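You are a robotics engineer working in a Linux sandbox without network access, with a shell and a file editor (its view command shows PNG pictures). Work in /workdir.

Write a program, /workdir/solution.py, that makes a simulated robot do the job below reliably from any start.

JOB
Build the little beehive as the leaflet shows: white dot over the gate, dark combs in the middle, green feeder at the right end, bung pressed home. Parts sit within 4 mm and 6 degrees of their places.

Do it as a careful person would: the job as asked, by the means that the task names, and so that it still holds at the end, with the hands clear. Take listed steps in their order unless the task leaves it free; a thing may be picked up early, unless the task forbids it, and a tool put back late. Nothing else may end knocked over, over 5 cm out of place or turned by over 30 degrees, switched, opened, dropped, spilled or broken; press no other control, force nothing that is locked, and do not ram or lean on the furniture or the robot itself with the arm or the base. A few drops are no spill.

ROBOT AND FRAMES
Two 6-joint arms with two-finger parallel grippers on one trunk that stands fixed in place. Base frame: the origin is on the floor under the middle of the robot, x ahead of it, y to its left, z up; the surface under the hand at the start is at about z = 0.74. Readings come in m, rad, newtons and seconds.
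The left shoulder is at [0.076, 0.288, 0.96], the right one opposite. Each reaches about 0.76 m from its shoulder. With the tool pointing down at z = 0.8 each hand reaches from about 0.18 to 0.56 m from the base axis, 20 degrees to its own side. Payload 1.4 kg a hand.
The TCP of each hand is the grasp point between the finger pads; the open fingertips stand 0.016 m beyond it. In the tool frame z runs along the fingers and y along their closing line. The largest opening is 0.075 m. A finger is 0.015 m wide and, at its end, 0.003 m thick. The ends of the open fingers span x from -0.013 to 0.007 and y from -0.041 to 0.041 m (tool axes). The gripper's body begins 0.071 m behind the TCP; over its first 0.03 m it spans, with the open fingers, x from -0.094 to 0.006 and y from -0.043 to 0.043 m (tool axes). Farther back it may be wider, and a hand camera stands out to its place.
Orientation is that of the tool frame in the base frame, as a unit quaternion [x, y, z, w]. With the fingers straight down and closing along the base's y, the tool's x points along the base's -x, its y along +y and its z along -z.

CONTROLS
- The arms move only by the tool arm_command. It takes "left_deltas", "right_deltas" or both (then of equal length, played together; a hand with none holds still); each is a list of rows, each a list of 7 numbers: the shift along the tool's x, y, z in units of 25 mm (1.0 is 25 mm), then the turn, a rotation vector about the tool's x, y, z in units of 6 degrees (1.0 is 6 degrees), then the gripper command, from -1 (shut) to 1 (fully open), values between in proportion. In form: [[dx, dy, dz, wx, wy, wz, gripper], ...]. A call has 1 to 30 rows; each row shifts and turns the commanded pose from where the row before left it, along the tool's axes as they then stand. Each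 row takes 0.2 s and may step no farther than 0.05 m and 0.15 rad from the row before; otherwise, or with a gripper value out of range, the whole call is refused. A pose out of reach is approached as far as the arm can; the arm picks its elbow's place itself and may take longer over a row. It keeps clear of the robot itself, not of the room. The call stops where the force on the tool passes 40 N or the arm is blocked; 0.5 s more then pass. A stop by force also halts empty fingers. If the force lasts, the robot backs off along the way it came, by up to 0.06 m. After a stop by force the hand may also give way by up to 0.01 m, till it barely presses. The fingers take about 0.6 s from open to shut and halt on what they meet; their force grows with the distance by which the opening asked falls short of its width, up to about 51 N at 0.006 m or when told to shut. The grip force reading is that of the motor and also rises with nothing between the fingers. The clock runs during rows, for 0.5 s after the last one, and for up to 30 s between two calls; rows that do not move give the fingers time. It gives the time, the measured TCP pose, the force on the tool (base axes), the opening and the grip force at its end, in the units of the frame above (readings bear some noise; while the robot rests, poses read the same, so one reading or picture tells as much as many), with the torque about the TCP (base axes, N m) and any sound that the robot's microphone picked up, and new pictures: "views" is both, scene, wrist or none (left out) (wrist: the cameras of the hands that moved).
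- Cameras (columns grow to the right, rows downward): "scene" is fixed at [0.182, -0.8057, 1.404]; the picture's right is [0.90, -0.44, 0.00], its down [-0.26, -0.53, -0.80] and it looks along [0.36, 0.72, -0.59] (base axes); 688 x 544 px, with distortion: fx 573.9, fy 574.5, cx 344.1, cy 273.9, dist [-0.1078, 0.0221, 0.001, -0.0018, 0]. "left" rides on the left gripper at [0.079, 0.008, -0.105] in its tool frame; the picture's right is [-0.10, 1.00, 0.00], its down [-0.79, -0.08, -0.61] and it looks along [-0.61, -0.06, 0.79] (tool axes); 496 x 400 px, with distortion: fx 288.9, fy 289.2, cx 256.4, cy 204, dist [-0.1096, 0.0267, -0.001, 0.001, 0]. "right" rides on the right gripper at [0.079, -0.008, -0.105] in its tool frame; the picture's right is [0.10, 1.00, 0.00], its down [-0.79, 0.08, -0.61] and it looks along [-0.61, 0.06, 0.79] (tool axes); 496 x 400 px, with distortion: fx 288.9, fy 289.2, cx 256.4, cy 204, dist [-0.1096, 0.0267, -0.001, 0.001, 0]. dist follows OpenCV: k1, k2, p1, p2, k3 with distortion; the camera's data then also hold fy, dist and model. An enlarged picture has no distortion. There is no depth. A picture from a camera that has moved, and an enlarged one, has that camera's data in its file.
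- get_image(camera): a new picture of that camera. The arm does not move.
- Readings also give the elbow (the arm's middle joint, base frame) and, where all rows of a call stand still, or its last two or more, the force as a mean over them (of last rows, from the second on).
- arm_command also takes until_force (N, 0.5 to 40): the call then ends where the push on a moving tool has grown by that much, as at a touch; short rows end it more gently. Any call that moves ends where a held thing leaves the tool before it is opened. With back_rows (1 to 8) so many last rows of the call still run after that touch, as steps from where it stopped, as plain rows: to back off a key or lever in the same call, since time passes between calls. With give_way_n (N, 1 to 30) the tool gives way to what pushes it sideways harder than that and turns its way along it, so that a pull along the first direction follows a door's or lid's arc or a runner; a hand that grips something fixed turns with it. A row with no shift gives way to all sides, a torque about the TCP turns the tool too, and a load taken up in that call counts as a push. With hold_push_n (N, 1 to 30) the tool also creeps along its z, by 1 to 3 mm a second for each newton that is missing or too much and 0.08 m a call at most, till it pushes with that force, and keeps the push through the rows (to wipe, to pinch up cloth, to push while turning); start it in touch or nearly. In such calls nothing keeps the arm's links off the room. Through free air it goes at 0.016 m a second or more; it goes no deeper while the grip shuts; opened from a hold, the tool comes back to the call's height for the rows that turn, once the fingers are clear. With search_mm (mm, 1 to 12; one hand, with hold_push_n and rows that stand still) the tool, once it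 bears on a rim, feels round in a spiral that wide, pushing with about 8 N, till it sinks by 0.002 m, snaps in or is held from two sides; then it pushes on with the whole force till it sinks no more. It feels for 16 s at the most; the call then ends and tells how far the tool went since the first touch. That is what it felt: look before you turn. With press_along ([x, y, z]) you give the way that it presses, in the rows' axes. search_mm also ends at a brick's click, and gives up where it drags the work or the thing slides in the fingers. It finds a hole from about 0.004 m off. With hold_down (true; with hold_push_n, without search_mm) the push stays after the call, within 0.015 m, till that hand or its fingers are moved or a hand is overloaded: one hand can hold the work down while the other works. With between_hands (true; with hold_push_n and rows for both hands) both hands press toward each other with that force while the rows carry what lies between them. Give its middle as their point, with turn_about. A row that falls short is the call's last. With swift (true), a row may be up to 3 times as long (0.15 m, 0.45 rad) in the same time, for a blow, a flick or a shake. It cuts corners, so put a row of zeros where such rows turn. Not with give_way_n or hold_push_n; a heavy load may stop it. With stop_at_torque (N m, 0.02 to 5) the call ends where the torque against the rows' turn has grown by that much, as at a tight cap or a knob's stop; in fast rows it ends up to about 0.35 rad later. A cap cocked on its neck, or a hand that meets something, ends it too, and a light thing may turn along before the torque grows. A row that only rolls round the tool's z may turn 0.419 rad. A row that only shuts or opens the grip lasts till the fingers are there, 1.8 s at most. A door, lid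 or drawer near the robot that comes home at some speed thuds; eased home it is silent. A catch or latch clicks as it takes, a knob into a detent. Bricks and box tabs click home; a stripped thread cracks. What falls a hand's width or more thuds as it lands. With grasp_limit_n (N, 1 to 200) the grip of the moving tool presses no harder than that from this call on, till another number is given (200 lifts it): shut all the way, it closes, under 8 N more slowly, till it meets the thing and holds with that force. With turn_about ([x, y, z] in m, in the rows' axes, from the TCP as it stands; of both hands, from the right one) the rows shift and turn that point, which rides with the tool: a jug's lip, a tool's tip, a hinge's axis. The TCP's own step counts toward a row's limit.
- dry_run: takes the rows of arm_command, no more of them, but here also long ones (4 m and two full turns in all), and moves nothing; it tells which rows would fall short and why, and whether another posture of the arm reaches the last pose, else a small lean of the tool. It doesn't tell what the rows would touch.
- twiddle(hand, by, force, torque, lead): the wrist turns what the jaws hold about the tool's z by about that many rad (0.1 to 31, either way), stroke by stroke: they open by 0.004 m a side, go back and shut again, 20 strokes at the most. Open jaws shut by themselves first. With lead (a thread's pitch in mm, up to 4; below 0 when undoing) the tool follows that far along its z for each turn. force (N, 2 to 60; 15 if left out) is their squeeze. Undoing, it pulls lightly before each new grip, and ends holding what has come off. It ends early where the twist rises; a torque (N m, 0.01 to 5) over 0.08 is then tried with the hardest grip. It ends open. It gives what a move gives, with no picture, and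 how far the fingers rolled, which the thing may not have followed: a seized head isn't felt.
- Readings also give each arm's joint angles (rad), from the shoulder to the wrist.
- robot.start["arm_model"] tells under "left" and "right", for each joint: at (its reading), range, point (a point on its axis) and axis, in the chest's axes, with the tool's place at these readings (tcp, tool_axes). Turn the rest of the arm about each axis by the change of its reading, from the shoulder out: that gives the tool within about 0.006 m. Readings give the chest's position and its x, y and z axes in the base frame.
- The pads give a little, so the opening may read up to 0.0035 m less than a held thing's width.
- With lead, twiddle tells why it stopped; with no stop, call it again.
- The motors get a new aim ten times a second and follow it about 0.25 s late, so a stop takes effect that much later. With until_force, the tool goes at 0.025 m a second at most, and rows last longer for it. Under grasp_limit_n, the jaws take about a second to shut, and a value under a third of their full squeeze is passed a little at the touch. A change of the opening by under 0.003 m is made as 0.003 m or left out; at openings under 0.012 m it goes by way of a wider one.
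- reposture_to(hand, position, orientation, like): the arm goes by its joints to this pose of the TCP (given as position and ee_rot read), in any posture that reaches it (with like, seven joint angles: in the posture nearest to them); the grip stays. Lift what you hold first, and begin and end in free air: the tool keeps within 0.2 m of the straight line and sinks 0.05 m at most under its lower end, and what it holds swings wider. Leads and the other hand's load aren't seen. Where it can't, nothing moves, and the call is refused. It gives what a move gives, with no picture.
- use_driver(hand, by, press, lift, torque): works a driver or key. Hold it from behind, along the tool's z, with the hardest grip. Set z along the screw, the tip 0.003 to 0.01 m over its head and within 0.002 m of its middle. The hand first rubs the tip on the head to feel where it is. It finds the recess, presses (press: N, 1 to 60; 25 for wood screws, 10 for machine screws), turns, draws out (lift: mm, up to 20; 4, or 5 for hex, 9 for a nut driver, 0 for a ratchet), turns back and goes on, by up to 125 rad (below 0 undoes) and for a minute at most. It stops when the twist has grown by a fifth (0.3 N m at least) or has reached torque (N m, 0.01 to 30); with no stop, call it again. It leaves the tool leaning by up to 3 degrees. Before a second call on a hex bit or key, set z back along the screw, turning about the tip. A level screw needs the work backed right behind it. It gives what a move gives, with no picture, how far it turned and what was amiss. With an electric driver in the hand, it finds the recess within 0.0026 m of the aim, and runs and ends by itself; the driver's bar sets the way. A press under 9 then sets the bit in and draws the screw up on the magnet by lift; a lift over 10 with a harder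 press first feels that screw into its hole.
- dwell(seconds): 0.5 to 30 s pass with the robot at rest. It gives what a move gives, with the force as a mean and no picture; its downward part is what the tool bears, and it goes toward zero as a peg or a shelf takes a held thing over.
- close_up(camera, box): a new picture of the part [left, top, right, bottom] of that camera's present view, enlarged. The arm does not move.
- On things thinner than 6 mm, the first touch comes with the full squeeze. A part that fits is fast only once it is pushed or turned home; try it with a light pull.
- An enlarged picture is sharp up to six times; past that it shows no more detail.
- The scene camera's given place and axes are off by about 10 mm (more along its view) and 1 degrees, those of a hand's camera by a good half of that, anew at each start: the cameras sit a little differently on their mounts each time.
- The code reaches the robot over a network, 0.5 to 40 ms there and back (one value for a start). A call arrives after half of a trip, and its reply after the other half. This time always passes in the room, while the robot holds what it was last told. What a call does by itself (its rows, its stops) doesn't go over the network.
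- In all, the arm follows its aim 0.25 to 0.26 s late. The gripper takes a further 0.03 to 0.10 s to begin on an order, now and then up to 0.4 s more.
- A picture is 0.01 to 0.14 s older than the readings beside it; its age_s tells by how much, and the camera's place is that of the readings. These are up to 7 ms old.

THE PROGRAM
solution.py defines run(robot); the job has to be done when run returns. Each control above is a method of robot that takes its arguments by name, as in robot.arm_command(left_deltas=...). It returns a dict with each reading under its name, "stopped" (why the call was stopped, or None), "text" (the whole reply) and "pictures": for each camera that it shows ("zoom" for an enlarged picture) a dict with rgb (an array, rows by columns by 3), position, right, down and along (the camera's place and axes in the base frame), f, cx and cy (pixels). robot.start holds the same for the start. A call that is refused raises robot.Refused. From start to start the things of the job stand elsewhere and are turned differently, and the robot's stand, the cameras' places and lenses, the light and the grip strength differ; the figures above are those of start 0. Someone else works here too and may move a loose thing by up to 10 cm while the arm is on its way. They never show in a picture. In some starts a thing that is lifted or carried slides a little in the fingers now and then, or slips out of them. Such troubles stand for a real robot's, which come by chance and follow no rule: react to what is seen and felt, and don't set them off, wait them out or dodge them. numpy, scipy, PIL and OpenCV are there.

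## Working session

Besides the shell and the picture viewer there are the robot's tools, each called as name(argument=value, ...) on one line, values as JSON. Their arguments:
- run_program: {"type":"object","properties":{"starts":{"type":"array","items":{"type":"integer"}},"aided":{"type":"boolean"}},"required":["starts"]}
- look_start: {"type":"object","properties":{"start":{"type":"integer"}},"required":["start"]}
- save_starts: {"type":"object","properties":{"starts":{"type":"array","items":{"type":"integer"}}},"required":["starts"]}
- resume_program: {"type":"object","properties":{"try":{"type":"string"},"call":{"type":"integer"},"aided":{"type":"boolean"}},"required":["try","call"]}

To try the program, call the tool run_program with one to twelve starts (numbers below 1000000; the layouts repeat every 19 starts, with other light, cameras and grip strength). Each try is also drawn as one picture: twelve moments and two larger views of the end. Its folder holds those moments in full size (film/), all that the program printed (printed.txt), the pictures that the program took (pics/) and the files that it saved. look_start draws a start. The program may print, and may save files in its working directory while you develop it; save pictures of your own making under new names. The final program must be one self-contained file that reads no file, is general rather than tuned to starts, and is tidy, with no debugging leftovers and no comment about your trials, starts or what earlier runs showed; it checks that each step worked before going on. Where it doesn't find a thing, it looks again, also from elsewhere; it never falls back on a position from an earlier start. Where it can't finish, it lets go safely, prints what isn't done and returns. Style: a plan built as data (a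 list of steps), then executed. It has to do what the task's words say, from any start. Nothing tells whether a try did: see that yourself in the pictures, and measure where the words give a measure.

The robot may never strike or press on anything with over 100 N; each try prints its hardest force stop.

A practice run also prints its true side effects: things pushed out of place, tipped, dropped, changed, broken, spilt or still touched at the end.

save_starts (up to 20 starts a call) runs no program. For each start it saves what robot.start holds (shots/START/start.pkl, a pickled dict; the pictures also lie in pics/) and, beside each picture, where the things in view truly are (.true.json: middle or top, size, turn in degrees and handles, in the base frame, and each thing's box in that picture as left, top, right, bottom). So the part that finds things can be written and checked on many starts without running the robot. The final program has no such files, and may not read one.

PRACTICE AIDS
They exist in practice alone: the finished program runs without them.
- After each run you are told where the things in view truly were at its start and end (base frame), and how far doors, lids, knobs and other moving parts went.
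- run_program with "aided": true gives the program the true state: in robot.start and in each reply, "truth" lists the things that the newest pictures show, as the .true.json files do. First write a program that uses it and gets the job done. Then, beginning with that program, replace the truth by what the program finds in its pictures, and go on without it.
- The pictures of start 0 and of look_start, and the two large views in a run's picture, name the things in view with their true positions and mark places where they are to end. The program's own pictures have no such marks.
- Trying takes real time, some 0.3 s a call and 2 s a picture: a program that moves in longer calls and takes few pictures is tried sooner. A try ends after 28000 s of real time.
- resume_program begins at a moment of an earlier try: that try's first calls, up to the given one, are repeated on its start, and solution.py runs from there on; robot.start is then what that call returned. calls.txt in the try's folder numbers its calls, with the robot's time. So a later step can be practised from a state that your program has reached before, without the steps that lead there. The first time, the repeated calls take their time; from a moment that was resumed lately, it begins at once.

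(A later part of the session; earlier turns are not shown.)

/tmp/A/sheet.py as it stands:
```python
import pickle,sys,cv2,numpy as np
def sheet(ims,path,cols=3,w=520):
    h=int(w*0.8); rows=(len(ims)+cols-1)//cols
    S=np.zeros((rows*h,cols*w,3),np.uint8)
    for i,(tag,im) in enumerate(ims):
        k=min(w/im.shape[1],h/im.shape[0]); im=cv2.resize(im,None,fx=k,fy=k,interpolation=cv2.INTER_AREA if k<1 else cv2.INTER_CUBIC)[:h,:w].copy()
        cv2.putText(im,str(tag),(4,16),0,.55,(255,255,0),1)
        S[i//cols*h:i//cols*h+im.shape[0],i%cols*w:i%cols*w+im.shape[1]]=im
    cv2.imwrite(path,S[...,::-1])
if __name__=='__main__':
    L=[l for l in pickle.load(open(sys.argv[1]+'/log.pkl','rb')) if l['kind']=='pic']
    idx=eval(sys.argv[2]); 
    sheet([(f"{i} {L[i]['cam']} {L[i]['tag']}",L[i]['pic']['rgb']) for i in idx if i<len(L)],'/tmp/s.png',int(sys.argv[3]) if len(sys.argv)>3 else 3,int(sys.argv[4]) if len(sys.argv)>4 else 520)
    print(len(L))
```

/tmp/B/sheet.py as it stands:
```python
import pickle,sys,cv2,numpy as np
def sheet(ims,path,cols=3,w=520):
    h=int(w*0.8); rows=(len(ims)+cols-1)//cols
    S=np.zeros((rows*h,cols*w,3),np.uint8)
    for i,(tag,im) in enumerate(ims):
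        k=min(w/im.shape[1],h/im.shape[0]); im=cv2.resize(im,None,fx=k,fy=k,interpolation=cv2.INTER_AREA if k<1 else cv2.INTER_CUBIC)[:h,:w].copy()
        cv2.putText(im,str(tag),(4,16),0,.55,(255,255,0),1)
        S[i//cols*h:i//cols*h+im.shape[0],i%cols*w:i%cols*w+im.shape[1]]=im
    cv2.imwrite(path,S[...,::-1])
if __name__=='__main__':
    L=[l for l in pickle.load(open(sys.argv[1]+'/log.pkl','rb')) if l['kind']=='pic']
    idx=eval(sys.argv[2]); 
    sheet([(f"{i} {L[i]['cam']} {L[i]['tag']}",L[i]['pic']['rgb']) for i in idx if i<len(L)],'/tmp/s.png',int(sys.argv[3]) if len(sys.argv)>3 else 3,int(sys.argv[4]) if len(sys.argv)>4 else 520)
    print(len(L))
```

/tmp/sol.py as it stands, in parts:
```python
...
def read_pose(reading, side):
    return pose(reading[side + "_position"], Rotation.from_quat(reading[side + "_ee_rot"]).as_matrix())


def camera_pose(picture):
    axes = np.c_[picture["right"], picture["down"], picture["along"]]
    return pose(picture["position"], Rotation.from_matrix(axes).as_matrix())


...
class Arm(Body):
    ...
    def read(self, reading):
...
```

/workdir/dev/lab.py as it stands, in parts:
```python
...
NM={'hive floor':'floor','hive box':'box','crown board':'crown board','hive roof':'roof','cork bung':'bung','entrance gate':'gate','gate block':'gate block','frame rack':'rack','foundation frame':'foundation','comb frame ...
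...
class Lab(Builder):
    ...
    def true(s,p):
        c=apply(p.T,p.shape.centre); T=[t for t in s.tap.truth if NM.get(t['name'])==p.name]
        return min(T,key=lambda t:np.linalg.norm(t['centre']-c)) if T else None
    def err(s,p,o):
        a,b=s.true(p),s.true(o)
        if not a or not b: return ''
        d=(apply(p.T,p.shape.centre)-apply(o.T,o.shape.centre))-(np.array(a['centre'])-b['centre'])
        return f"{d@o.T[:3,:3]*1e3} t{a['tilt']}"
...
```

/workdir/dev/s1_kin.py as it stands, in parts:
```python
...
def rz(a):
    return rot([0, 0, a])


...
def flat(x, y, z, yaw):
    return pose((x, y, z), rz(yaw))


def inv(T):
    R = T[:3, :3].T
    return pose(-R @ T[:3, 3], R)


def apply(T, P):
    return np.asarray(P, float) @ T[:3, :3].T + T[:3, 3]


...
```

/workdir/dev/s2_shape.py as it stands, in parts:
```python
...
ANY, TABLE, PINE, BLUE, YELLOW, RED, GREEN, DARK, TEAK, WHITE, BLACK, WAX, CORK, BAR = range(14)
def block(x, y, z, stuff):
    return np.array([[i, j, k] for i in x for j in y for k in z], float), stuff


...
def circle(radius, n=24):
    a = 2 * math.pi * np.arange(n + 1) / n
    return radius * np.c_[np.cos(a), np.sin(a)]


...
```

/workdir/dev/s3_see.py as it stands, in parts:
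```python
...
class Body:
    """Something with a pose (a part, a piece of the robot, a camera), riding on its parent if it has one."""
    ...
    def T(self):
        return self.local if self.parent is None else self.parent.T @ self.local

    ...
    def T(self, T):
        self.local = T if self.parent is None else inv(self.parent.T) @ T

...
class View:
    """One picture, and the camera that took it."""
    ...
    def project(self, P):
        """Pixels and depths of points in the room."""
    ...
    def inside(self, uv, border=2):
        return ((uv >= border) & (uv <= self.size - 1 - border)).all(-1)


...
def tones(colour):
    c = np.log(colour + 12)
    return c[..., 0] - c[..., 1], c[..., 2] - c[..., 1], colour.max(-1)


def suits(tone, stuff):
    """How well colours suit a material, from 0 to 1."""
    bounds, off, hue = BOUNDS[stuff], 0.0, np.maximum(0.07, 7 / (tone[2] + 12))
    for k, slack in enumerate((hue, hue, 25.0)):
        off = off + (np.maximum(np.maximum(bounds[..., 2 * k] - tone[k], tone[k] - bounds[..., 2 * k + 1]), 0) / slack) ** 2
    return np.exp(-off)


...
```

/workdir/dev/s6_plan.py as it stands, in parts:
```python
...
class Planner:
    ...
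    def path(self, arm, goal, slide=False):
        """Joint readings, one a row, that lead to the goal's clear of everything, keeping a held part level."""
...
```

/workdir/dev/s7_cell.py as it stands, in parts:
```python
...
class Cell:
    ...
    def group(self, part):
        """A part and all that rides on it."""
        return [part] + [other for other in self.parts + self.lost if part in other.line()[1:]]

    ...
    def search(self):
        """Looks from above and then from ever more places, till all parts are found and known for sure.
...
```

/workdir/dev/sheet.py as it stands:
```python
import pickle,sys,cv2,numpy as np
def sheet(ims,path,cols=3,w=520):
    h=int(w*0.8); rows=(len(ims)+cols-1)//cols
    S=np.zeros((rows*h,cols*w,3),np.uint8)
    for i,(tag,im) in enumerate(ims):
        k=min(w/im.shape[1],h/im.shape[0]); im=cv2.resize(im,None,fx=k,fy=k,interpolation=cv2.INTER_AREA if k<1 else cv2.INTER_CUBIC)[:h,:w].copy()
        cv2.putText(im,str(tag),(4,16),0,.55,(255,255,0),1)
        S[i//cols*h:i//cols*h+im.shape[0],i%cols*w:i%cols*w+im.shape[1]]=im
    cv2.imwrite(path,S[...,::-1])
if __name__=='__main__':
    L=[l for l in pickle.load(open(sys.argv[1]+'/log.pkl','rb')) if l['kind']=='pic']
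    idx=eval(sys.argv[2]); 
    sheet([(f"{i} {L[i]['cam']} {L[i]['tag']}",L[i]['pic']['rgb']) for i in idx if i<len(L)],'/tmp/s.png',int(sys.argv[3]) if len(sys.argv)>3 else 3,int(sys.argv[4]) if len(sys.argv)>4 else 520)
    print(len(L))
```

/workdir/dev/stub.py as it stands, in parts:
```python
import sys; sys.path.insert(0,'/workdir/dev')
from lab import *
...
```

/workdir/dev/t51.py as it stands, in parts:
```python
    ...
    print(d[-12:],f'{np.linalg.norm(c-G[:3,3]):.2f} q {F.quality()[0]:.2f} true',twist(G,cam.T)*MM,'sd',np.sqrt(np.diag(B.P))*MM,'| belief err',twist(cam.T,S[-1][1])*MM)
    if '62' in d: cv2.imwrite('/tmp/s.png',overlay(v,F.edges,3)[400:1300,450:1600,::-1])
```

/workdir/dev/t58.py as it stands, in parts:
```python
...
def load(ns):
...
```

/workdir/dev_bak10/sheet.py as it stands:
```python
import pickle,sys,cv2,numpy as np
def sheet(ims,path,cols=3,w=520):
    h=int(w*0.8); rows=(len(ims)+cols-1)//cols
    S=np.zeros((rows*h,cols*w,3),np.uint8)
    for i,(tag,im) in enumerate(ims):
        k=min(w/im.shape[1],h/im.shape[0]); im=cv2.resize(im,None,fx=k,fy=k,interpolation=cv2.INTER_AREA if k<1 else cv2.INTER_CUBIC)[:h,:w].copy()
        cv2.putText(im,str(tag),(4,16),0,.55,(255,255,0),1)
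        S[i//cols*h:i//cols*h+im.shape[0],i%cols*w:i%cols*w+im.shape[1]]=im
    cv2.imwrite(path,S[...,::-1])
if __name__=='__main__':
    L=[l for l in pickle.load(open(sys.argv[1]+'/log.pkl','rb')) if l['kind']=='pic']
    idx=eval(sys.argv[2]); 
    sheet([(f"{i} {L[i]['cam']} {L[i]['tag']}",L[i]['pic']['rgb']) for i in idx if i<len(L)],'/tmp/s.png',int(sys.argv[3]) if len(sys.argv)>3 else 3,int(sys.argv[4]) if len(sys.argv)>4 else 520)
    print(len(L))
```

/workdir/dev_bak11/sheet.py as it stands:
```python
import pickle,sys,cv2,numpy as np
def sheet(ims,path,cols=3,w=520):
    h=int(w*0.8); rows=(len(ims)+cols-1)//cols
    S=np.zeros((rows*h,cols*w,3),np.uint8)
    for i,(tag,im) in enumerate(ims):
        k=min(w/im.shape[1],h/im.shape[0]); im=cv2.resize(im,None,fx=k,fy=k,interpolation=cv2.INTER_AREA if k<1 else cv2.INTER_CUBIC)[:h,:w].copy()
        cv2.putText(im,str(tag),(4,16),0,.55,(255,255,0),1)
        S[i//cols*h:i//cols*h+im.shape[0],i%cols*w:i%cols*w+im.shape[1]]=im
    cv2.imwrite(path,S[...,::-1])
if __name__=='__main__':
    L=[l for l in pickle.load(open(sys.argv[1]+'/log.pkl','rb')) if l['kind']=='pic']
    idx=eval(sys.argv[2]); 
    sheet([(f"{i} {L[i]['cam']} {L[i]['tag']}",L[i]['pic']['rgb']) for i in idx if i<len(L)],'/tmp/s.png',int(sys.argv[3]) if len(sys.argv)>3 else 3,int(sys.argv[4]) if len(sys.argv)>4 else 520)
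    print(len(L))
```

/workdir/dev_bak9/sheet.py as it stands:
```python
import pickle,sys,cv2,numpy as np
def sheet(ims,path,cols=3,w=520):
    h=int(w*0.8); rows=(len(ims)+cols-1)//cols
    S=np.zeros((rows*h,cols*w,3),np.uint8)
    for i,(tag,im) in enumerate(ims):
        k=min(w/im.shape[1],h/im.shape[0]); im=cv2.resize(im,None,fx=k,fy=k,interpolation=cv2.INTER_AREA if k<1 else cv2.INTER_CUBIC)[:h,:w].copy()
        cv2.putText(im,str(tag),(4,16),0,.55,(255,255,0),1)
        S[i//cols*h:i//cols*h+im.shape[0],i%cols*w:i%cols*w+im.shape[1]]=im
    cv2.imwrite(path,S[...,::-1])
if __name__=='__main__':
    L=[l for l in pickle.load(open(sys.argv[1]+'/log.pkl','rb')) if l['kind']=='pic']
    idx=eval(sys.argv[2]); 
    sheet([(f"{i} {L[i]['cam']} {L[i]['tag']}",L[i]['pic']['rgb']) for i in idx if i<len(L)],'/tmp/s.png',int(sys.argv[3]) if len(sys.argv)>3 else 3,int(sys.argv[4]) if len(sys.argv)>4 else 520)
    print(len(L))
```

run_program(starts=[5000,5001,5002,5003,5004,5005,5006,5007,5008,5009])

```text
start 5000: the program ran to its end; ended at 1072 s after 512 calls; force stops 0; side effects: none; picture: runs/052_start5000/film.png
truly, at the start (base frame, m): hive floor middle [0.652, 0.007, 0.758], turned -95.0 degrees; entrance gate middle [0.479, 0.104, 0.765], turned -86.0 degrees; hive box middle [0.699, 0.39, 0.795], turned 89.0 degrees; foundation frame middle [0.451, -0.131, 0.797], turned -90.0 degrees; foundation frame middle [0.45, -0.254, 0.797], turned -90.0 degrees; comb frame middle [0.45, -0.172, 0.797], turned -90.0 degrees; comb frame middle [0.449, -0.336, 0.797], turned -90.0 degrees; foundation frame middle [0.449, -0.295, 0.797], turned -90.0 degrees; frame feeder middle [0.45, -0.213, 0.797], turned -90.0 degrees; crown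 board middle [0.505, 0.386, 0.752], turned -103.0 degrees; hive roof middle [0.819, -0.305, 0.785], turned -2.0 degrees; cork bung middle [0.402, -0.002, 0.755], turned -118.0 degrees; frame rack middle [0.45, -0.233, 0.789], turned -90.0 degrees; gate block middle [0.479, 0.104, 0.748], turned -86.0 degrees
truly, at the end (base frame, m): hive floor middle [0.608, -0.031, 0.758], turned 131.0 degrees; hive box middle [0.595, -0.043, 0.813], turned 131.0 degrees; hive roof middle [0.597, -0.045, 0.901], turned 131.0 degrees; gate block middle [0.477, 0.104, 0.748], turned -87.0 degrees
The beehive is built.

start 5001: the program ran to its end; ended at 935 s after 487 calls; force stops 0; side effects: none; picture: runs/052_start5001/film.png
truly, at the start (base frame, m): hive floor middle [0.67, 0.003, 0.758], turned 98.0 degrees; entrance gate middle [0.472, 0.191, 0.765], turned -118.0 degrees; hive box middle [0.7, 0.332, 0.795], turned 70.0 degrees; foundation frame middle [0.462, -0.134, 0.797], turned -93.0 degrees; foundation frame middle [0.455, -0.257, 0.797], turned -93.0 degrees; comb frame middle [0.46, -0.175, 0.797], turned -93.0 degrees; comb frame middle [0.451, -0.339, 0.797], turned -93.0 degrees; foundation frame middle [0.453, -0.298, 0.797], turned -93.0 degrees; frame feeder middle [0.458, -0.216, 0.797], turned -93.0 degrees; crown board middle [0.471, 0.385, 0.752], turned -80.0 degrees; hive roof middle [0.702, -0.339, 0.785], turned 90.0 degrees; cork bung middle [0.437, -0.005, 0.755], turned 174.0 degrees; gate block middle [0.472, 0.191, 0.748], turned -118.0 degrees; frame rack middle [0.457, -0.236, 0.789], turned -93.0 degrees
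truly, at the end (base frame, m): hive floor middle [0.588, 0.036, 0.758], turned 119.0 degrees; hive box middle [0.574, 0.027, 0.813], turned 119.0 degrees; hive roof middle [0.574, 0.026, 0.901], turned -61.0 degrees; frame rack middle [0.458, -0.237, 0.789], turned -93.0 degrees; gate block middle [0.471, 0.191, 0.748], turned -118.0 degrees
The beehive is built.

start 5002: the program ran to its end; ended at 946 s after 462 calls; force stops 0; side effects: none; picture: runs/052_start5002/film.png
truly, at the start (base frame, m): hive floor middle [0.615, 0.051, 0.758], turned -88.0 degrees; entrance gate middle [0.426, 0.059, 0.765], turned -83.0 degrees; hive box middle [0.61, 0.371, 0.795], turned -83.0 degrees; foundation frame middle [0.422, -0.15, 0.797], turned -96.0 degrees; foundation frame middle [0.409, -0.272, 0.797], turned -96.0 degrees; comb frame middle [0.418, -0.191, 0.797], turned -96.0 degrees; comb frame middle [0.4, -0.354, 0.797], turned -96.0 degrees; foundation frame middle [0.405, -0.313, 0.797], turned -96.0 degrees; frame feeder middle [0.413, -0.232, 0.797], turned -96.0 degrees; crown board middle [0.415, 0.339, 0.752], turned -94.0 degrees; hive roof middle [0.657, -0.375, 0.785], turned 124.0 degrees; cork bung middle [0.431, -0.026, 0.755], turned -151.0 degrees; frame rack middle [0.411, -0.252, 0.789], turned -96.0 degrees; gate block middle [0.426, 0.059, 0.748], turned -83.0 degrees
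truly, at the end (base frame, m): hive floor middle [0.586, 0.015, 0.758], turned -75.0 degrees; entrance gate middle [0.52, -0.003, 0.778], turned -75.0 degrees; hive box middle [0.602, 0.019, 0.813], turned -75.0 degrees; hive roof middle [0.603, 0.018, 0.901], turned -75.0 degrees; gate block middle [0.425, 0.059, 0.748], turned -84.0 degrees
The beehive is built.

start 5003: the program ran to its end; ended at 987 s after 484 calls; force stops 0; side effects: none; picture: runs/052_start5003/film.png
truly, at the start (base frame, m): hive floor middle [0.616, 0.04, 0.758], turned -83.0 degrees; entrance gate middle [0.446, 0.116, 0.765], turned -87.0 degrees; hive box middle [0.707, 0.456, 0.795], turned 13.0 degrees; foundation frame middle [0.403, -0.16, 0.797], turned -90.0 degrees; foundation frame middle [0.403, -0.283, 0.797], turned -90.0 degrees; comb frame middle [0.403, -0.201, 0.797], turned -90.0 degrees; comb frame middle [0.403, -0.365, 0.797], turned -90.0 degrees; foundation frame middle [0.403, -0.324, 0.797], turned -90.0 degrees; frame feeder middle [0.403, -0.242, 0.797], turned -90.0 degrees; crown board middle [0.462, 0.406, 0.752], turned -82.0 degrees; hive roof middle [0.6, -0.27, 0.785], turned -79.0 degrees; cork bung middle [0.42, -0.024, 0.755], turned -63.0 degrees; frame rack middle [0.403, -0.262, 0.789], turned -90.0 degrees; gate block middle [0.446, 0.116, 0.748], turned -87.0 degrees
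truly, at the end (base frame, m): hive floor middle [0.607, 0.019, 0.758], turned -77.0 degrees; entrance gate middle [0.542, 0.004, 0.778], turned -77.0 degrees; hive box middle [0.624, 0.023, 0.813], turned -77.0 degrees; hive roof middle [0.625, 0.023, 0.901], turned 103.0 degrees; gate block middle [0.443, 0.116, 0.748], turned -87.0 degrees
The beehive is built.

start 5004: the program ran to its end; ended at 941 s after 492 calls; force stops 0; side effects: none; picture: runs/052_start5004/film.png
truly, at the start (base frame, m): hive floor middle [0.581, 0.208, 0.758], turned -84.0 degrees; entrance gate middle [0.379, 0.235, 0.765], turned -93.0 degrees; hive box middle [0.669, 0.513, 0.795], turned -94.0 degrees; foundation frame middle [0.433, -0.017, 0.797], turned -87.0 degrees; foundation frame middle [0.439, -0.14, 0.797], turned -87.0 degrees; comb frame middle [0.435, -0.058, 0.797], turned -87.0 degrees; comb frame middle [0.444, -0.222, 0.797], turned -87.0 degrees; foundation frame middle [0.442, -0.181, 0.797], turned -87.0 degrees; frame feeder middle [0.437, -0.099, 0.797], turned -87.0 degrees; crown board middle [0.464, 0.574, 0.752], turned -107.0 degrees; hive roof middle [0.654, -0.131, 0.785], turned 103.0 degrees; cork bung middle [0.391, 0.064, 0.755], turned 34.0 degrees; gate block middle [0.379, 0.235, 0.748], turned -93.0 degrees; frame rack middle [0.438, -0.119, 0.789], turned -87.0 degrees
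truly, at the end (base frame, m): hive floor middle [0.552, 0.188, 0.758], turned -69.0 degrees; entrance gate middle [0.489, 0.163, 0.778], turned 111.0 degrees; hive box middle [0.567, 0.195, 0.813], turned -69.0 degrees; hive roof middle [0.568, 0.196, 0.901], turned 111.0 degrees; gate block middle [0.38, 0.235, 0.748], turned -94.0 degrees
The beehive is built.

start 5005: the program ran to its end; ended at 965 s after 506 calls; force stops 0; side effects: none; picture: runs/052_start5005/film.png
truly, at the start (base frame, m): hive floor middle [0.664, 0.054, 0.758], turned -88.0 degrees; entrance gate middle [0.48, 0.104, 0.765], turned -88.0 degrees; hive box middle [0.737, 0.383, 0.795], turned 59.0 degrees; foundation frame middle [0.526, -0.189, 0.797], turned -93.0 degrees; foundation frame middle [0.52, -0.312, 0.797], turned -93.0 degrees; comb frame middle [0.524, -0.23, 0.797], turned -93.0 degrees; comb frame middle [0.516, -0.394, 0.797], turned -93.0 degrees; foundation frame middle [0.518, -0.353, 0.797], turned -93.0 degrees; frame feeder middle [0.522, -0.271, 0.797], turned -93.0 degrees; crown board middle [0.528, 0.34, 0.752], turned -90.0 degrees; hive roof middle [0.785, -0.306, 0.785], turned 175.0 degrees; cork bung middle [0.478, -0.085, 0.755], turned 69.0 degrees; gate block middle [0.48, 0.104, 0.748], turned -88.0 degrees; frame rack middle [0.521, -0.292, 0.789], turned -93.0 degrees
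truly, at the end (base frame, m): hive floor middle [0.617, -0.018, 0.758], turned -45.0 degrees; entrance gate middle [0.57, -0.066, 0.778], turned -45.0 degrees; hive box middle [0.629, -0.006, 0.813], turned -45.0 degrees; hive roof middle [0.631, -0.005, 0.901], turned -45.0 degrees; frame rack middle [0.504, -0.292, 0.789], turned -93.0 degrees; gate block middle [0.479, 0.104, 0.748], turned -88.0 degrees
The beehive is built.

start 5006: the program ran to its end; ended at 966 s after 494 calls; force stops 0; side effects: none; picture: runs/052_start5006/film.png
truly, at the start (base frame, m): hive floor middle [0.539, 0.099, 0.758], turned -85.0 degrees; entrance gate middle [0.378, 0.164, 0.765], turned -89.0 degrees; hive box middle [0.641, 0.508, 0.795], turned -140.0 degrees; foundation frame middle [0.374, -0.1, 0.797], turned -86.0 degrees; foundation frame middle [0.383, -0.223, 0.797], turned -86.0 degrees; comb frame middle [0.377, -0.141, 0.797], turned -86.0 degrees; comb frame middle [0.388, -0.304, 0.797], turned -86.0 degrees; foundation frame middle [0.386, -0.263, 0.797], turned -86.0 degrees; frame feeder middle [0.38, -0.182, 0.797], turned -86.0 degrees; crown board middle [0.362, 0.378, 0.752], turned -88.0 degrees; hive roof middle [0.652, -0.267, 0.785], turned 7.0 degrees; cork bung middle [0.365, 0.043, 0.755], turned -30.0 degrees; frame rack middle [0.381, -0.202, 0.789], turned -86.0 degrees; gate block middle [0.378, 0.164, 0.748], turned -89.0 degrees
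truly, at the end (base frame, m): hive floor middle [0.537, 0.018, 0.758], turned 158.0 degrees; entrance gate middle [0.563, 0.081, 0.778], turned -22.0 degrees; hive box middle [0.531, 0.002, 0.813], turned 158.0 degrees; hive roof middle [0.532, 0.002, 0.901], turned -23.0 degrees; frame rack middle [0.385, -0.202, 0.789], turned -86.0 degrees; gate block middle [0.378, 0.164, 0.748], turned -89.0 degrees
The beehive is built.

start 5007: the program ran to its end; ended at 1006 s after 502 calls; force stops 0; side effects: none; picture: runs/052_start5007/film.png
truly, at the start (base frame, m): hive floor middle [0.558, 0.176, 0.758], turned -94.0 degrees; entrance gate middle [0.341, 0.191, 0.765], turned -104.0 degrees; hive box middle [0.605, 0.484, 0.795], turned -88.0 degrees; foundation frame middle [0.377, -0.035, 0.797], turned -96.0 degrees; foundation frame middle [0.365, -0.158, 0.797], turned -96.0 degrees; comb frame middle [0.373, -0.076, 0.797], turned -96.0 degrees; comb frame middle [0.357, -0.239, 0.797], turned -96.0 degrees; foundation frame middle [0.361, -0.199, 0.797], turned -96.0 degrees; frame feeder middle [0.369, -0.117, 0.797], turned -96.0 degrees; crown board middle [0.375, 0.568, 0.752], turned -96.0 degrees; hive roof middle [0.591, -0.152, 0.785], turned -99.0 degrees; cork bung middle [0.394, 0.048, 0.755], turned 107.0 degrees; gate block middle [0.341, 0.191, 0.748], turned -104.0 degrees; frame rack middle [0.367, -0.137, 0.789], turned -96.0 degrees
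truly, at the end (base frame, m): hive floor middle [0.528, 0.177, 0.758], turned -124.0 degrees; entrance gate middle [0.472, 0.216, 0.778], turned 56.0 degrees; hive box middle [0.541, 0.167, 0.813], turned -124.0 degrees; hive roof middle [0.542, 0.169, 0.901], turned -124.0 degrees; frame rack middle [0.368, -0.137, 0.789], turned -96.0 degrees; gate block middle [0.343, 0.191, 0.748], turned -104.0 degrees
The beehive is built.

start 5008: the program ran to its end; ended at 819 s after 424 calls; force stops 0; side effects: none; picture: runs/052_start5008/film.png
truly, at the start (base frame, m): hive floor middle [0.55, 0.019, 0.758], turned -89.0 degrees; entrance gate middle [0.382, -0.042, 0.765], turned -91.0 degrees; hive box middle [0.599, 0.365, 0.795], turned 16.0 degrees; foundation frame middle [0.377, -0.199, 0.797], turned -92.0 degrees; foundation frame middle [0.373, -0.322, 0.797], turned -92.0 degrees; comb frame middle [0.375, -0.24, 0.797], turned -92.0 degrees; comb frame middle [0.37, -0.404, 0.797], turned -92.0 degrees; foundation frame middle [0.371, -0.363, 0.797], turned -92.0 degrees; frame feeder middle [0.374, -0.281, 0.797], turned -92.0 degrees; crown board middle [0.363, 0.295, 0.752], turned -94.0 degrees; hive roof middle [0.607, -0.288, 0.785], turned -78.0 degrees; cork bung middle [0.297, -0.013, 0.755], turned 93.0 degrees; frame rack middle [0.373, -0.301, 0.789], turned -92.0 degrees; gate block middle [0.382, -0.042, 0.748], turned -91.0 degrees
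truly, at the end (base frame, m): hive floor middle [0.519, 0.02, 0.758], turned -88.0 degrees; entrance gate middle [0.452, 0.018, 0.778], turned -88.0 degrees; hive box middle [0.536, 0.022, 0.813], turned -88.0 degrees; crown board middle [0.537, 0.021, 0.88], turned -88.0 degrees; hive roof middle [0.539, 0.022, 0.901], turned 92.0 degrees; cork bung middle [0.537, 0.021, 0.893], turned -160.0 degrees; frame rack middle [0.376, -0.302, 0.789], turned -91.0 degrees
The beehive is built.

start 5009: the program ran to its end; ended at 990 s after 509 calls; force stops 0; side effects: none; picture: runs/052_start5009/film.png
truly, at the start (base frame, m): hive floor middle [0.657, 0.002, 0.758], turned 87.0 degrees; entrance gate middle [0.478, -0.002, 0.765], turned -72.0 degrees; hive box middle [0.688, 0.391, 0.795], turned -110.0 degrees; foundation frame middle [0.484, -0.221, 0.797], turned -92.0 degrees; foundation frame middle [0.48, -0.344, 0.797], turned -92.0 degrees; comb frame middle [0.482, -0.262, 0.797], turned -92.0 degrees; comb frame middle [0.477, -0.426, 0.797], turned -92.0 degrees; foundation frame middle [0.478, -0.385, 0.797], turned -92.0 degrees; frame feeder middle [0.481, -0.303, 0.797], turned -92.0 degrees; crown board middle [0.473, 0.335, 0.752], turned -84.0 degrees; hive roof middle [0.737, -0.389, 0.785], turned -57.0 degrees; cork bung middle [0.424, -0.147, 0.755], turned 13.0 degrees; gate block middle [0.478, -0.002, 0.748], turned -72.0 degrees; frame rack middle [0.48, -0.324, 0.789], turned -92.0 degrees
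truly, at the end (base frame, m): hive floor middle [0.605, 0.066, 0.758], turned 124.0 degrees; hive box middle [0.591, 0.056, 0.813], turned 124.0 degrees; hive roof middle [0.593, 0.057, 0.901], turned 124.0 degrees; frame rack middle [0.482, -0.324, 0.789], turned -92.0 degrees
The beehive is built.
```

```bash
cd /workdir/runs; ls 052_start5000 052_start5000/film; ls 052_start5000/pics | wc -l; ls 052_start5000/pics | tail -5; tail -3 052_start5000/calls.txt | cut -c1-200; cat 052_start5000/printed.txt | head; du -sh /workdir/runs; df -h /workdir | tail -1
```

```text
052_start5000:
calls.txt
film
film.png
pics
printed.txt
solution.py

052_start5000/film:
00_0s.png
01_26s.png
02_65s.png
03_93s.png
04_147s.png
05_253s.png
06_317s.png
07_453s.png
08_560s.png
09_693s.png
10_964s.png
11_1072s.png
412
554_right.png
555_zoom.json
555_zoom.png
559_zoom.json
559_zoom.png
510 1067.0 s arm_command
511 1072.2 s arm_command
512 1072.2 s close_up
The beehive is built.
27G	/workdir/runs
/dev/vda        252G   29G   53G  36% /
```

View /workdir/runs/052_start5000/film.png

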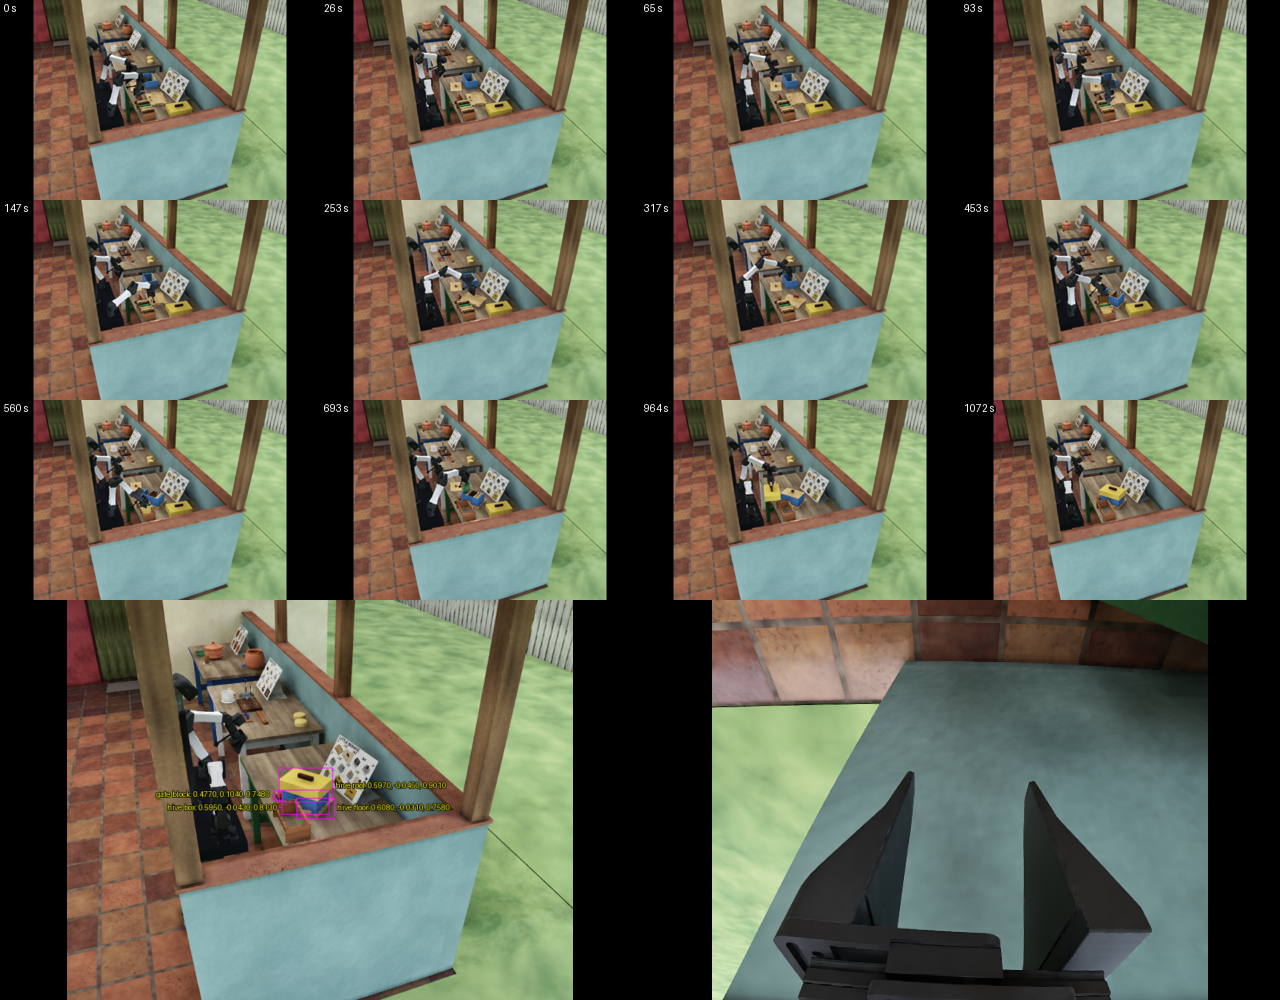

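```bash
cd /workdir/dev; cat > ver.py <<'EOF'
# verification sheet: run prefix, dict start->(box x,y,yaw) true at end
import sys,glob,json,cv2,numpy as np
sys.path.insert(0,'/workdir/dev')
from s8_job import *
def go(run,ends,out='/tmp/s.png',W=250):
    rows=[]
    for st,(x,y,yaw) in ends.items():
        d=glob.glob(f'/workdir/runs/{run}_start{st}')[0]; B=flat(x,y,.758,math.radians(yaw))
        fs=sorted(glob.glob(d+'/pics/*_zoom.json')+glob.glob(d+'/pics/*_left.json')+glob.glob(d+'/pics/*_right.json'),key=lambda f:int(f.split('/')[-1].split('_')[0])); R=[]
        for f in fs:
            j=json.load(open(f)); im=cv2.imread(f[:-5]+'.png')[...,::-1]; j['rgb']=im; j.setdefault('f',j.get('fx'))
            v=View(j,Body('c',None,camera_pose(j))); P=apply(B,block((-.13,.13),(-.1,.09),(-.018,.15),0)[0]); uv,z=v.project(P)
            top=v.project(apply(B,block((-.1,.1),(-.06,.06),(.11,),0)[0]))[0]
            if z.min()<.03: continue
            m=np.zeros(im.shape[:2],np.uint8); cv2.fillConvexPoly(m,cv2.convexHull(np.clip(top,-2e3,2e3).astype(np.int32)),1)
            t=tones(v.soft[m>0]) if m.sum()>200 else None
            fr=[float((suits(t,k)>.6).mean()) for k in (GREEN,DARK,PINE,YELLOW,BLACK)] if t else [0]*5
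            g=v.project(apply(B,block((-.05,.05),(-.1,-.07),(-.002,.04),0)[0]))[0]; m=np.zeros(im.shape[:2],np.uint8); cv2.fillConvexPoly(m,cv2.convexHull(np.clip(g,-2e3,2e3).astype(np.int32)),1)
            red=(suits(tones(v.soft[m>0]),RED)>.6).sum() if m.any() else 0
            dt=v.project(apply(B,np.insert(circle(.018,12)+(0,.0654),1,-.0735,axis=1)))[0]; m=np.zeros(im.shape[:2],np.uint8); cv2.fillConvexPoly(m,cv2.convexHull(np.clip(dt,-2e3,2e3).astype(np.int32)),1)
            front=apply(inv(B),v.camera.T[:3,3])[1]<-.09
            wh=(suits(tones(v.soft[m>0]),WHITE)>.5).sum()*front if m.any() else 0
            R.append(dict(f=f,zoom='zoom' in f,uv=uv,fr=fr,all=v.inside(top,0).all(),red=red,wh=wh))
        Z=[r for r in R if r['zoom'] and r['all']]
        G=[r for r in Z if r['fr'][0]>.04]; late=G[-12:]
        full=max(late,key=lambda r:r['fr'][0]+r['fr'][1]-2*r['fr'][4]+.004*late.index(r))
        after=Z[Z.index(G[-1])+1:]; C=[r for r in after if r['fr'][1]>.02 and r['fr'][2]>.55 and r['fr'][4]<.03 and r['fr'][3]<.5] or after
        gate=max(R,key=lambda r:min(r['red'],3*r['wh'])+.02*r['red'])
        row=[]
        for r in (gate,full,C[-1],Z[-1]):
            im=cv2.imread(r['f'][:-5]+'.png'); lo,hi=r['uv'].min(0),r['uv'].max(0); c=(lo+hi)/2; h=(hi-lo).max()/2
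            if not r['zoom']: c,h=np.array([248,200]),248
            M=np.array([[W/2/h,0,W/2-c[0]*W/2/h],[0,W/2/h,W/2-c[1]*W/2/h]]); o=cv2.warpAffine(cv2.GaussianBlur(im,(0,0),.7),M,(W,W))
            o=(255*(o/255.)**.7).astype('uint8'); cv2.putText(o,f"{st} {r['f'].split('/')[-1][:-5]}",(3,14),0,.5,(0,255,255),1); row.append(o)
        rows.append(np.hstack(row))
    if len(rows)%2: rows.append(0*rows[0])
    n=len(rows)//2; cv2.imwrite(out,np.hstack([np.vstack(rows[:n]),np.vstack(rows[n:])]))
EOF
export OMP_NUM_THREADS=1 OPENBLAS_NUM_THREADS=1; python3 - <<'EOF'
import ver,numpy as np,math
E={5000:((.608,-.031,131),(.595,-.043,131),(.597,-.045,131),None),5001:((.588,.036,119),(.574,.027,119),(.574,.026,-61),None),5002:((.586,.015,-75),(.602,.019,-75),(.603,.018,-75),(.52,-.003)),
5003:((.607,.019,-77),(.624,.023,-77),(.625,.023,103),(.542,.004)),5004:((.552,.188,-69),(.567,.195,-69),(.568,.196,111),(.489,.163)),5005:((.617,-.018,-45),(.629,-.006,-45),(.631,-.005,-45),(.57,-.066)),
5006:((.537,.018,158),(.531,.002,158),(.532,.002,-23),(.563,.081)),5007:((.528,.177,-124),(.541,.167,-124),(.542,.169,-124),(.472,.216)),5008:((.519,.02,-88),(.536,.022,-88),(.539,.022,92),(.452,.018)),5009:((.605,.066,124),(.591,.056,124),(.593,.057,124),None)}
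for k,(f,b,r,g) in E.items():
    R=ver.rz(-math.radians(f[2]))[:2,:2]; o=lambda a,b,c:np.round(R@(np.array(a[:2])-b[:2])*1e3-c,1)
    print(k,'box',o(b,f,(0,17.3)),'roof',o(r,b,0),'gate',g and o(g,f,(0,-68)))
ver.go('052',{k:v[1] for k,v in E.items()})
EOF
```

```text
5000 box [-0.5  0.4] roof [-2.8 -0.2] gate None
5001 box [-1.1 -0.7] roof [-0.9  0.5] gate None
5002 box [ 0.3 -0.8] roof [1.2 0.7] gate [ 0.3 -0.4]
5003 box [-0.1  0.2] roof [0.2 1. ] gate [-0.   1.3]
5004 box [-1.2 -0.8] roof [-0.6  1.3] gate [0.8 0.2]
5005 box [ 0.  -0.3] roof [0.7 2.1] gate [0.7 0.8]
5006 box [-0.4 -0.2] roof [-0.9 -0.4] gate [-0.5 -0.2]
5007 box [ 1.  -0.9] roof [-2.2 -0.3] gate [-1.  -0.2]
5008 box [-1.4 -0.2] roof [0.1 3. ] gate [-0.3  1. ]
5009 box [-0.5 -0.1] roof [-0.3 -2.2] gate None
```

View /tmp/s.png

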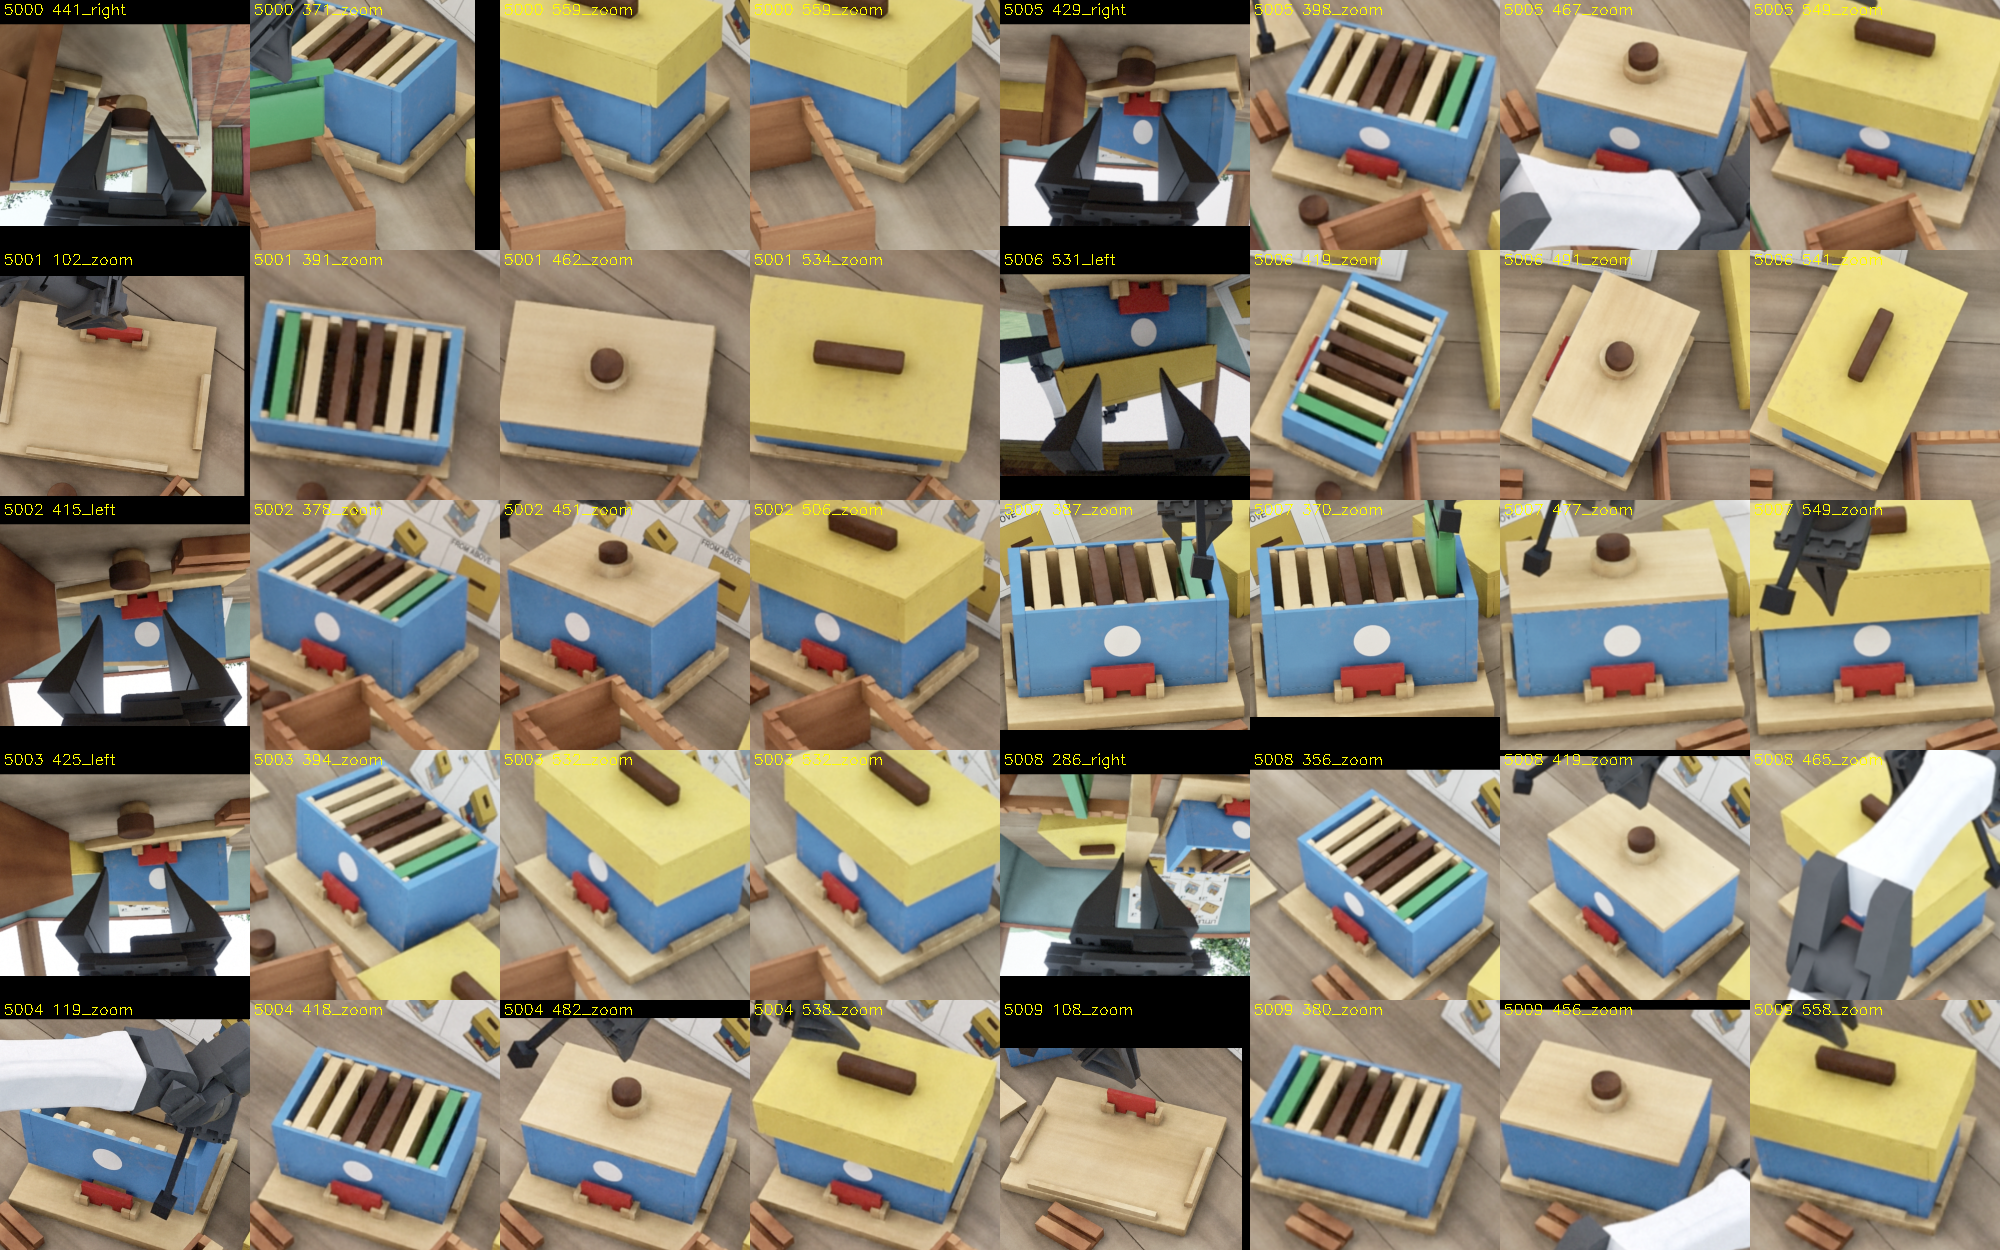

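```bash
cd /workdir/dev; export OMP_NUM_THREADS=1 OPENBLAS_NUM_THREADS=1; cat /tmp/b6.py; cat > /tmp/b7.py <<'EOF'
import sys,glob,pickle,re; sys.path.insert(0,'/workdir/dev')
from lab import *
name=sys.argv[1]; A=[]
for d in sum([sorted(glob.glob('/workdir/runs/'+a+'*')) for a in sys.argv[2:]],[]):
    try: st,log=pickle.load(open(d+'/log.pkl','rb'))
    except: continue
    L=open(d+'/log.txt').read().split('\n'); cur=None; off=int(L[0][1:].split()[0]); off=off if off>20 else 0
    if off: continue
    for l in L:
        if 'ROUTE' in l: cur=l.split('ROUTE ')[1]
        if cur and cur.startswith(name) and '] dipped' in l: dip=np.array(re.search(r'dipped \[([^]]*)\]',l).group(1).split(),float)
        if cur and cur.startswith(name) and '] left ' in l:
            n=int(l[1:].split()[0]); T={}
            for nm,k,r in log[:n]:
                for t in r.get('truth') or []: T[NM.get(t['name'])]=t
                if nm=='arm_command': h='left' if 'left_deltas' in k else 'right'; H=read_pose(r,h)
            b,p=T['box'],T['roof' if name=='roof' else 'crown board']; d3=(np.array(p['centre'])-b['centre'])*1e3
            bel=np.array(re.search(r'left \[([^]]*)\]',l).group(1).split(),float); err=np.array(re.search(r'err \[([^]]*)\]',l).group(1).split(),float) if 'err [' in l else np.zeros(3)
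            Rb=rz(math.radians(b['yaw'])); head=math.atan2(H[1,2],H[0,2]); Rh=rz(head)
            e=Rb@err; true=d3; be=true+e
            g=re.findall(r'[lr]\d+\[[^]]*\]',cur)
            print(d[-9:],n,g[-1] if g else '',f'head {math.degrees(head):.0f}','true(world)',true[:2],'true(hand)',(true@Rh)[:2],'belief err(world)',e[:2])
            A.append(np.r_[true[:2],(true@Rh)[:2],e[:2],(e@Rh)[:2]])
A=np.array(A); print(A.mean(0),A.std(0))
EOF
python3 /tmp/b7.py roof 042 043 045 049
```

```text
from lab import *
import glob,re
for d in sorted(glob.glob('/workdir/runs/0[34]*')):
    try: L=open(d+'/log.txt',errors='ignore').read().split('\n'); st,log=pickle.load(open(d+'/log.pkl','rb'))
    except: continue
    if 'pictures' not in st or 'scene' not in st['pictures'] or not st.get('truth') or st['time_s']>0: continue
    R=[(int(m.group(1)),m.group(2)) for l in L if (m:=re.match(r'\[(\d+) \d+s \d+\] ROUTE (....)',l))]
    def off(n,name,ref='hive box'):
        for e in log[:n][::-1]:
            tr={t['name']:t for t in e[2].get('truth') or []}
            if name in tr and ref in tr: return ((np.array(tr[name]['centre'])-tr[ref]['centre'])@rz(math.radians(tr[ref]['yaw']))*1e3)[:2]
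    b=[n for n,x in R if x=='bung']; r=[n for n,x in R if x=='roof']
    if not b or not r: continue
    push=[l.split('push')[1].split(']')[0]+']' for l in L if '] push' in l]
    try: a,c,e,f,g=off(b[0],'crown board'),off(r[0],'crown board'),off(len(log),'crown board'),off(len(log),'hive roof'),off(len(log),'hive box','hive floor')-(0,17.3)
    except: continue
    n=np.linalg.norm
    print(d[-13:],'crown %.1f -> %.1f -> %.1f  roof %.1f  roof-crown %.1f box %.1f roof-floor %.1f'%(n(a),n(c),n(e),n(f),n(f-e),n(g),n(f+g)),(push or [''])[-1][:13],len(push))
start2111 514 r62[-30   0] head 85 true(world) [2. 0.] true(hand) [ 0.2 -2. ] belief err(world) [-0.8 -0.2]
start2113 493 l54[-39   0] head -64 true(world) [ 0. -2.] true(hand) [ 1.8 -0.9] belief err(world) [ 0.1 -0.3]
start2115 458 l70[-30   0] head -76 true(world) [ 3. -1.] true(hand) [1.7 2.7] belief err(world) [-1.6 -0.9]
start2115 508 l70[-30   0] head -76 true(world) [ 2. -1.] true(hand) [1.5 1.7] belief err(world) [-1.6 -0.6]
start2117 533 l62[39  0] head -48 true(world) [3. 0.] true(hand) [2.  2.2] belief err(world) [-1.5 -1.8]
start2117 580 l70[30  0] head -48 true(world) [1. 2.] true(hand) [-0.8  2.1] belief err(world) [-1.  -1.7]
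start2122 404 r70[-30   0] head 76 true(world) [0. 0.] true(hand) [0. 0.] belief err(world) [-0.1  1.2]
start2125 573 r70[39  0] head 67 true(world) [2. 1.] true(hand) [ 1.7 -1.4] belief err(world) [-1.4 -1.4]
start2117 504 l62[30  0] head -44 true(world) [2. 1.] true(hand) [0.7 2.1] belief err(world) [-0.3 -0.2]
start2127 459 r70[39  0] head -33 true(world) [2. 0.] true(hand) [1.7 1.1] belief err(world) [-0.8 -0.8]
start2128 464 l70[-30   0] head -75 true(world) [ 1. -1.] true(hand) [1.2 0.7] belief err(world) [ 0.4 -0.8]
start2129 481 r54[30  0] head -24 true(world) [2. 0.] true(hand) [1.8 0.8] belief err(world) [ 0.  -0.4]
start2130 520  head 85 true(world) [1. 3.] true(hand) [ 3.1 -0.7] belief err(world) [ 0.1 -2.2]
start2131 652 l54[30  0] head -50 true(world) [ 1. -2.] true(hand) [ 2.2 -0.5] belief err(world) [ 0.3 -0.4]
start2131 700 l54[30  0] head -50 true(world) [ 1. -2.] true(hand) [ 2.2 -0.5] belief err(world) [-0.  -0.3]
start2133 497 l70[-30   0] head -78 true(world) [ 1. -1.] true(hand) [1.2 0.8] belief err(world) [-0.3  0.7]
start2134 525 l70[-30   0] head -76 true(world) [2. 1.] true(hand) [-0.5  2.2] belief err(world) [-0.1 -1.2]
start2136 452 l62[30  0] head -46 true(world) [4. 1.] true(hand) [2.1 3.6] belief err(world) [-0.7 -1.4]
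start2136 497 l62[30  0] head -46 true(world) [0. 2.] true(hand) [-1.4  1.4] belief err(world) [ 0.1 -1.1]
start2137 425 r62[-16   0] head -25 true(world) [0. 0.] true(hand) [0. 0.] belief err(world) [-0.9 -1.5]
start2138 432 r62[-30   0] head 58 true(world) [2. 1.] true(hand) [ 1.9 -1.2] belief err(world) [-0.4  0.5]
start2138 484 r62[-30   0] head 58 true(world) [ 1. -1.] true(hand) [-0.3 -1.4] belief err(world) [-0.3 -0.4]
start2139 443 r62[30  0] head 92 true(world) [1. 0.] true(hand) [-0. -1.] belief err(world) [0.2 0.1]
start2140 476 l54[-16   0] head -58 true(world) [ 2. -1.] true(hand) [1.9 1.2] belief err(world) [-0.1 -0.2]
start2140 526 l54[-16   0] head -58 true(world) [ 0. -1.] true(hand) [ 0.8 -0.5] belief err(world) [0.2 0.5]
start2141 454 r70[-30   0] head 75 true(world) [1. 0.] true(hand) [ 0.3 -1. ] belief err(world) [0.8 1.2]
start2141 503 r54[-16   0] head 75 true(world) [ 0. -1.] true(hand) [-1.  -0.3] belief err(world) [0.5 1. ]
start2142 431 r62[30  0] head 87 true(world) [2. 2.] true(hand) [ 2.1 -1.9] belief err(world) [-0.5 -0.6]
start2143 484 r70[-39   0] head 89 true(world) [1. 2.] true(hand) [ 2. -1.] belief err(world) [0.3 0.3]
start2143 539 r70[-30   0] head 88 true(world) [-1.  0.] true(hand) [-0.  1.] belief err(world) [-0.1  0.1]
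start2144 881 r70[-39   0] head 68 true(world) [ 1. -1.] true(hand) [-0.5 -1.3] belief err(world) [-0.4 -0.2]
[ 1.3  0.   0.9  0.3 -0.3 -0.4  0.1 -0.4] [1.1 1.3 1.2 1.5 0.6 0.9 0.8 0.8]
```

```bash
cd /workdir/dev; python3 - <<'EOF'
import glob,cv2,numpy as np
from sheet import sheet
o=[]
for st,ns in ((5000,(393,400,465,475,485)),(5003,(460,470,480))):
    Z={int(f.split('/')[-1].split('_')[0]):f for f in glob.glob(f'/workdir/runs/052_start{st}/pics/*_zoom.png')}
    for n in ns:
        k=min(Z,key=lambda z:abs(z-n)); o.append((f'{st} {k}',cv2.imread(Z[k])[...,::-1]))
sheet(o,'/tmp/s.png',4,400)
EOF
```

```text
(no output)
```

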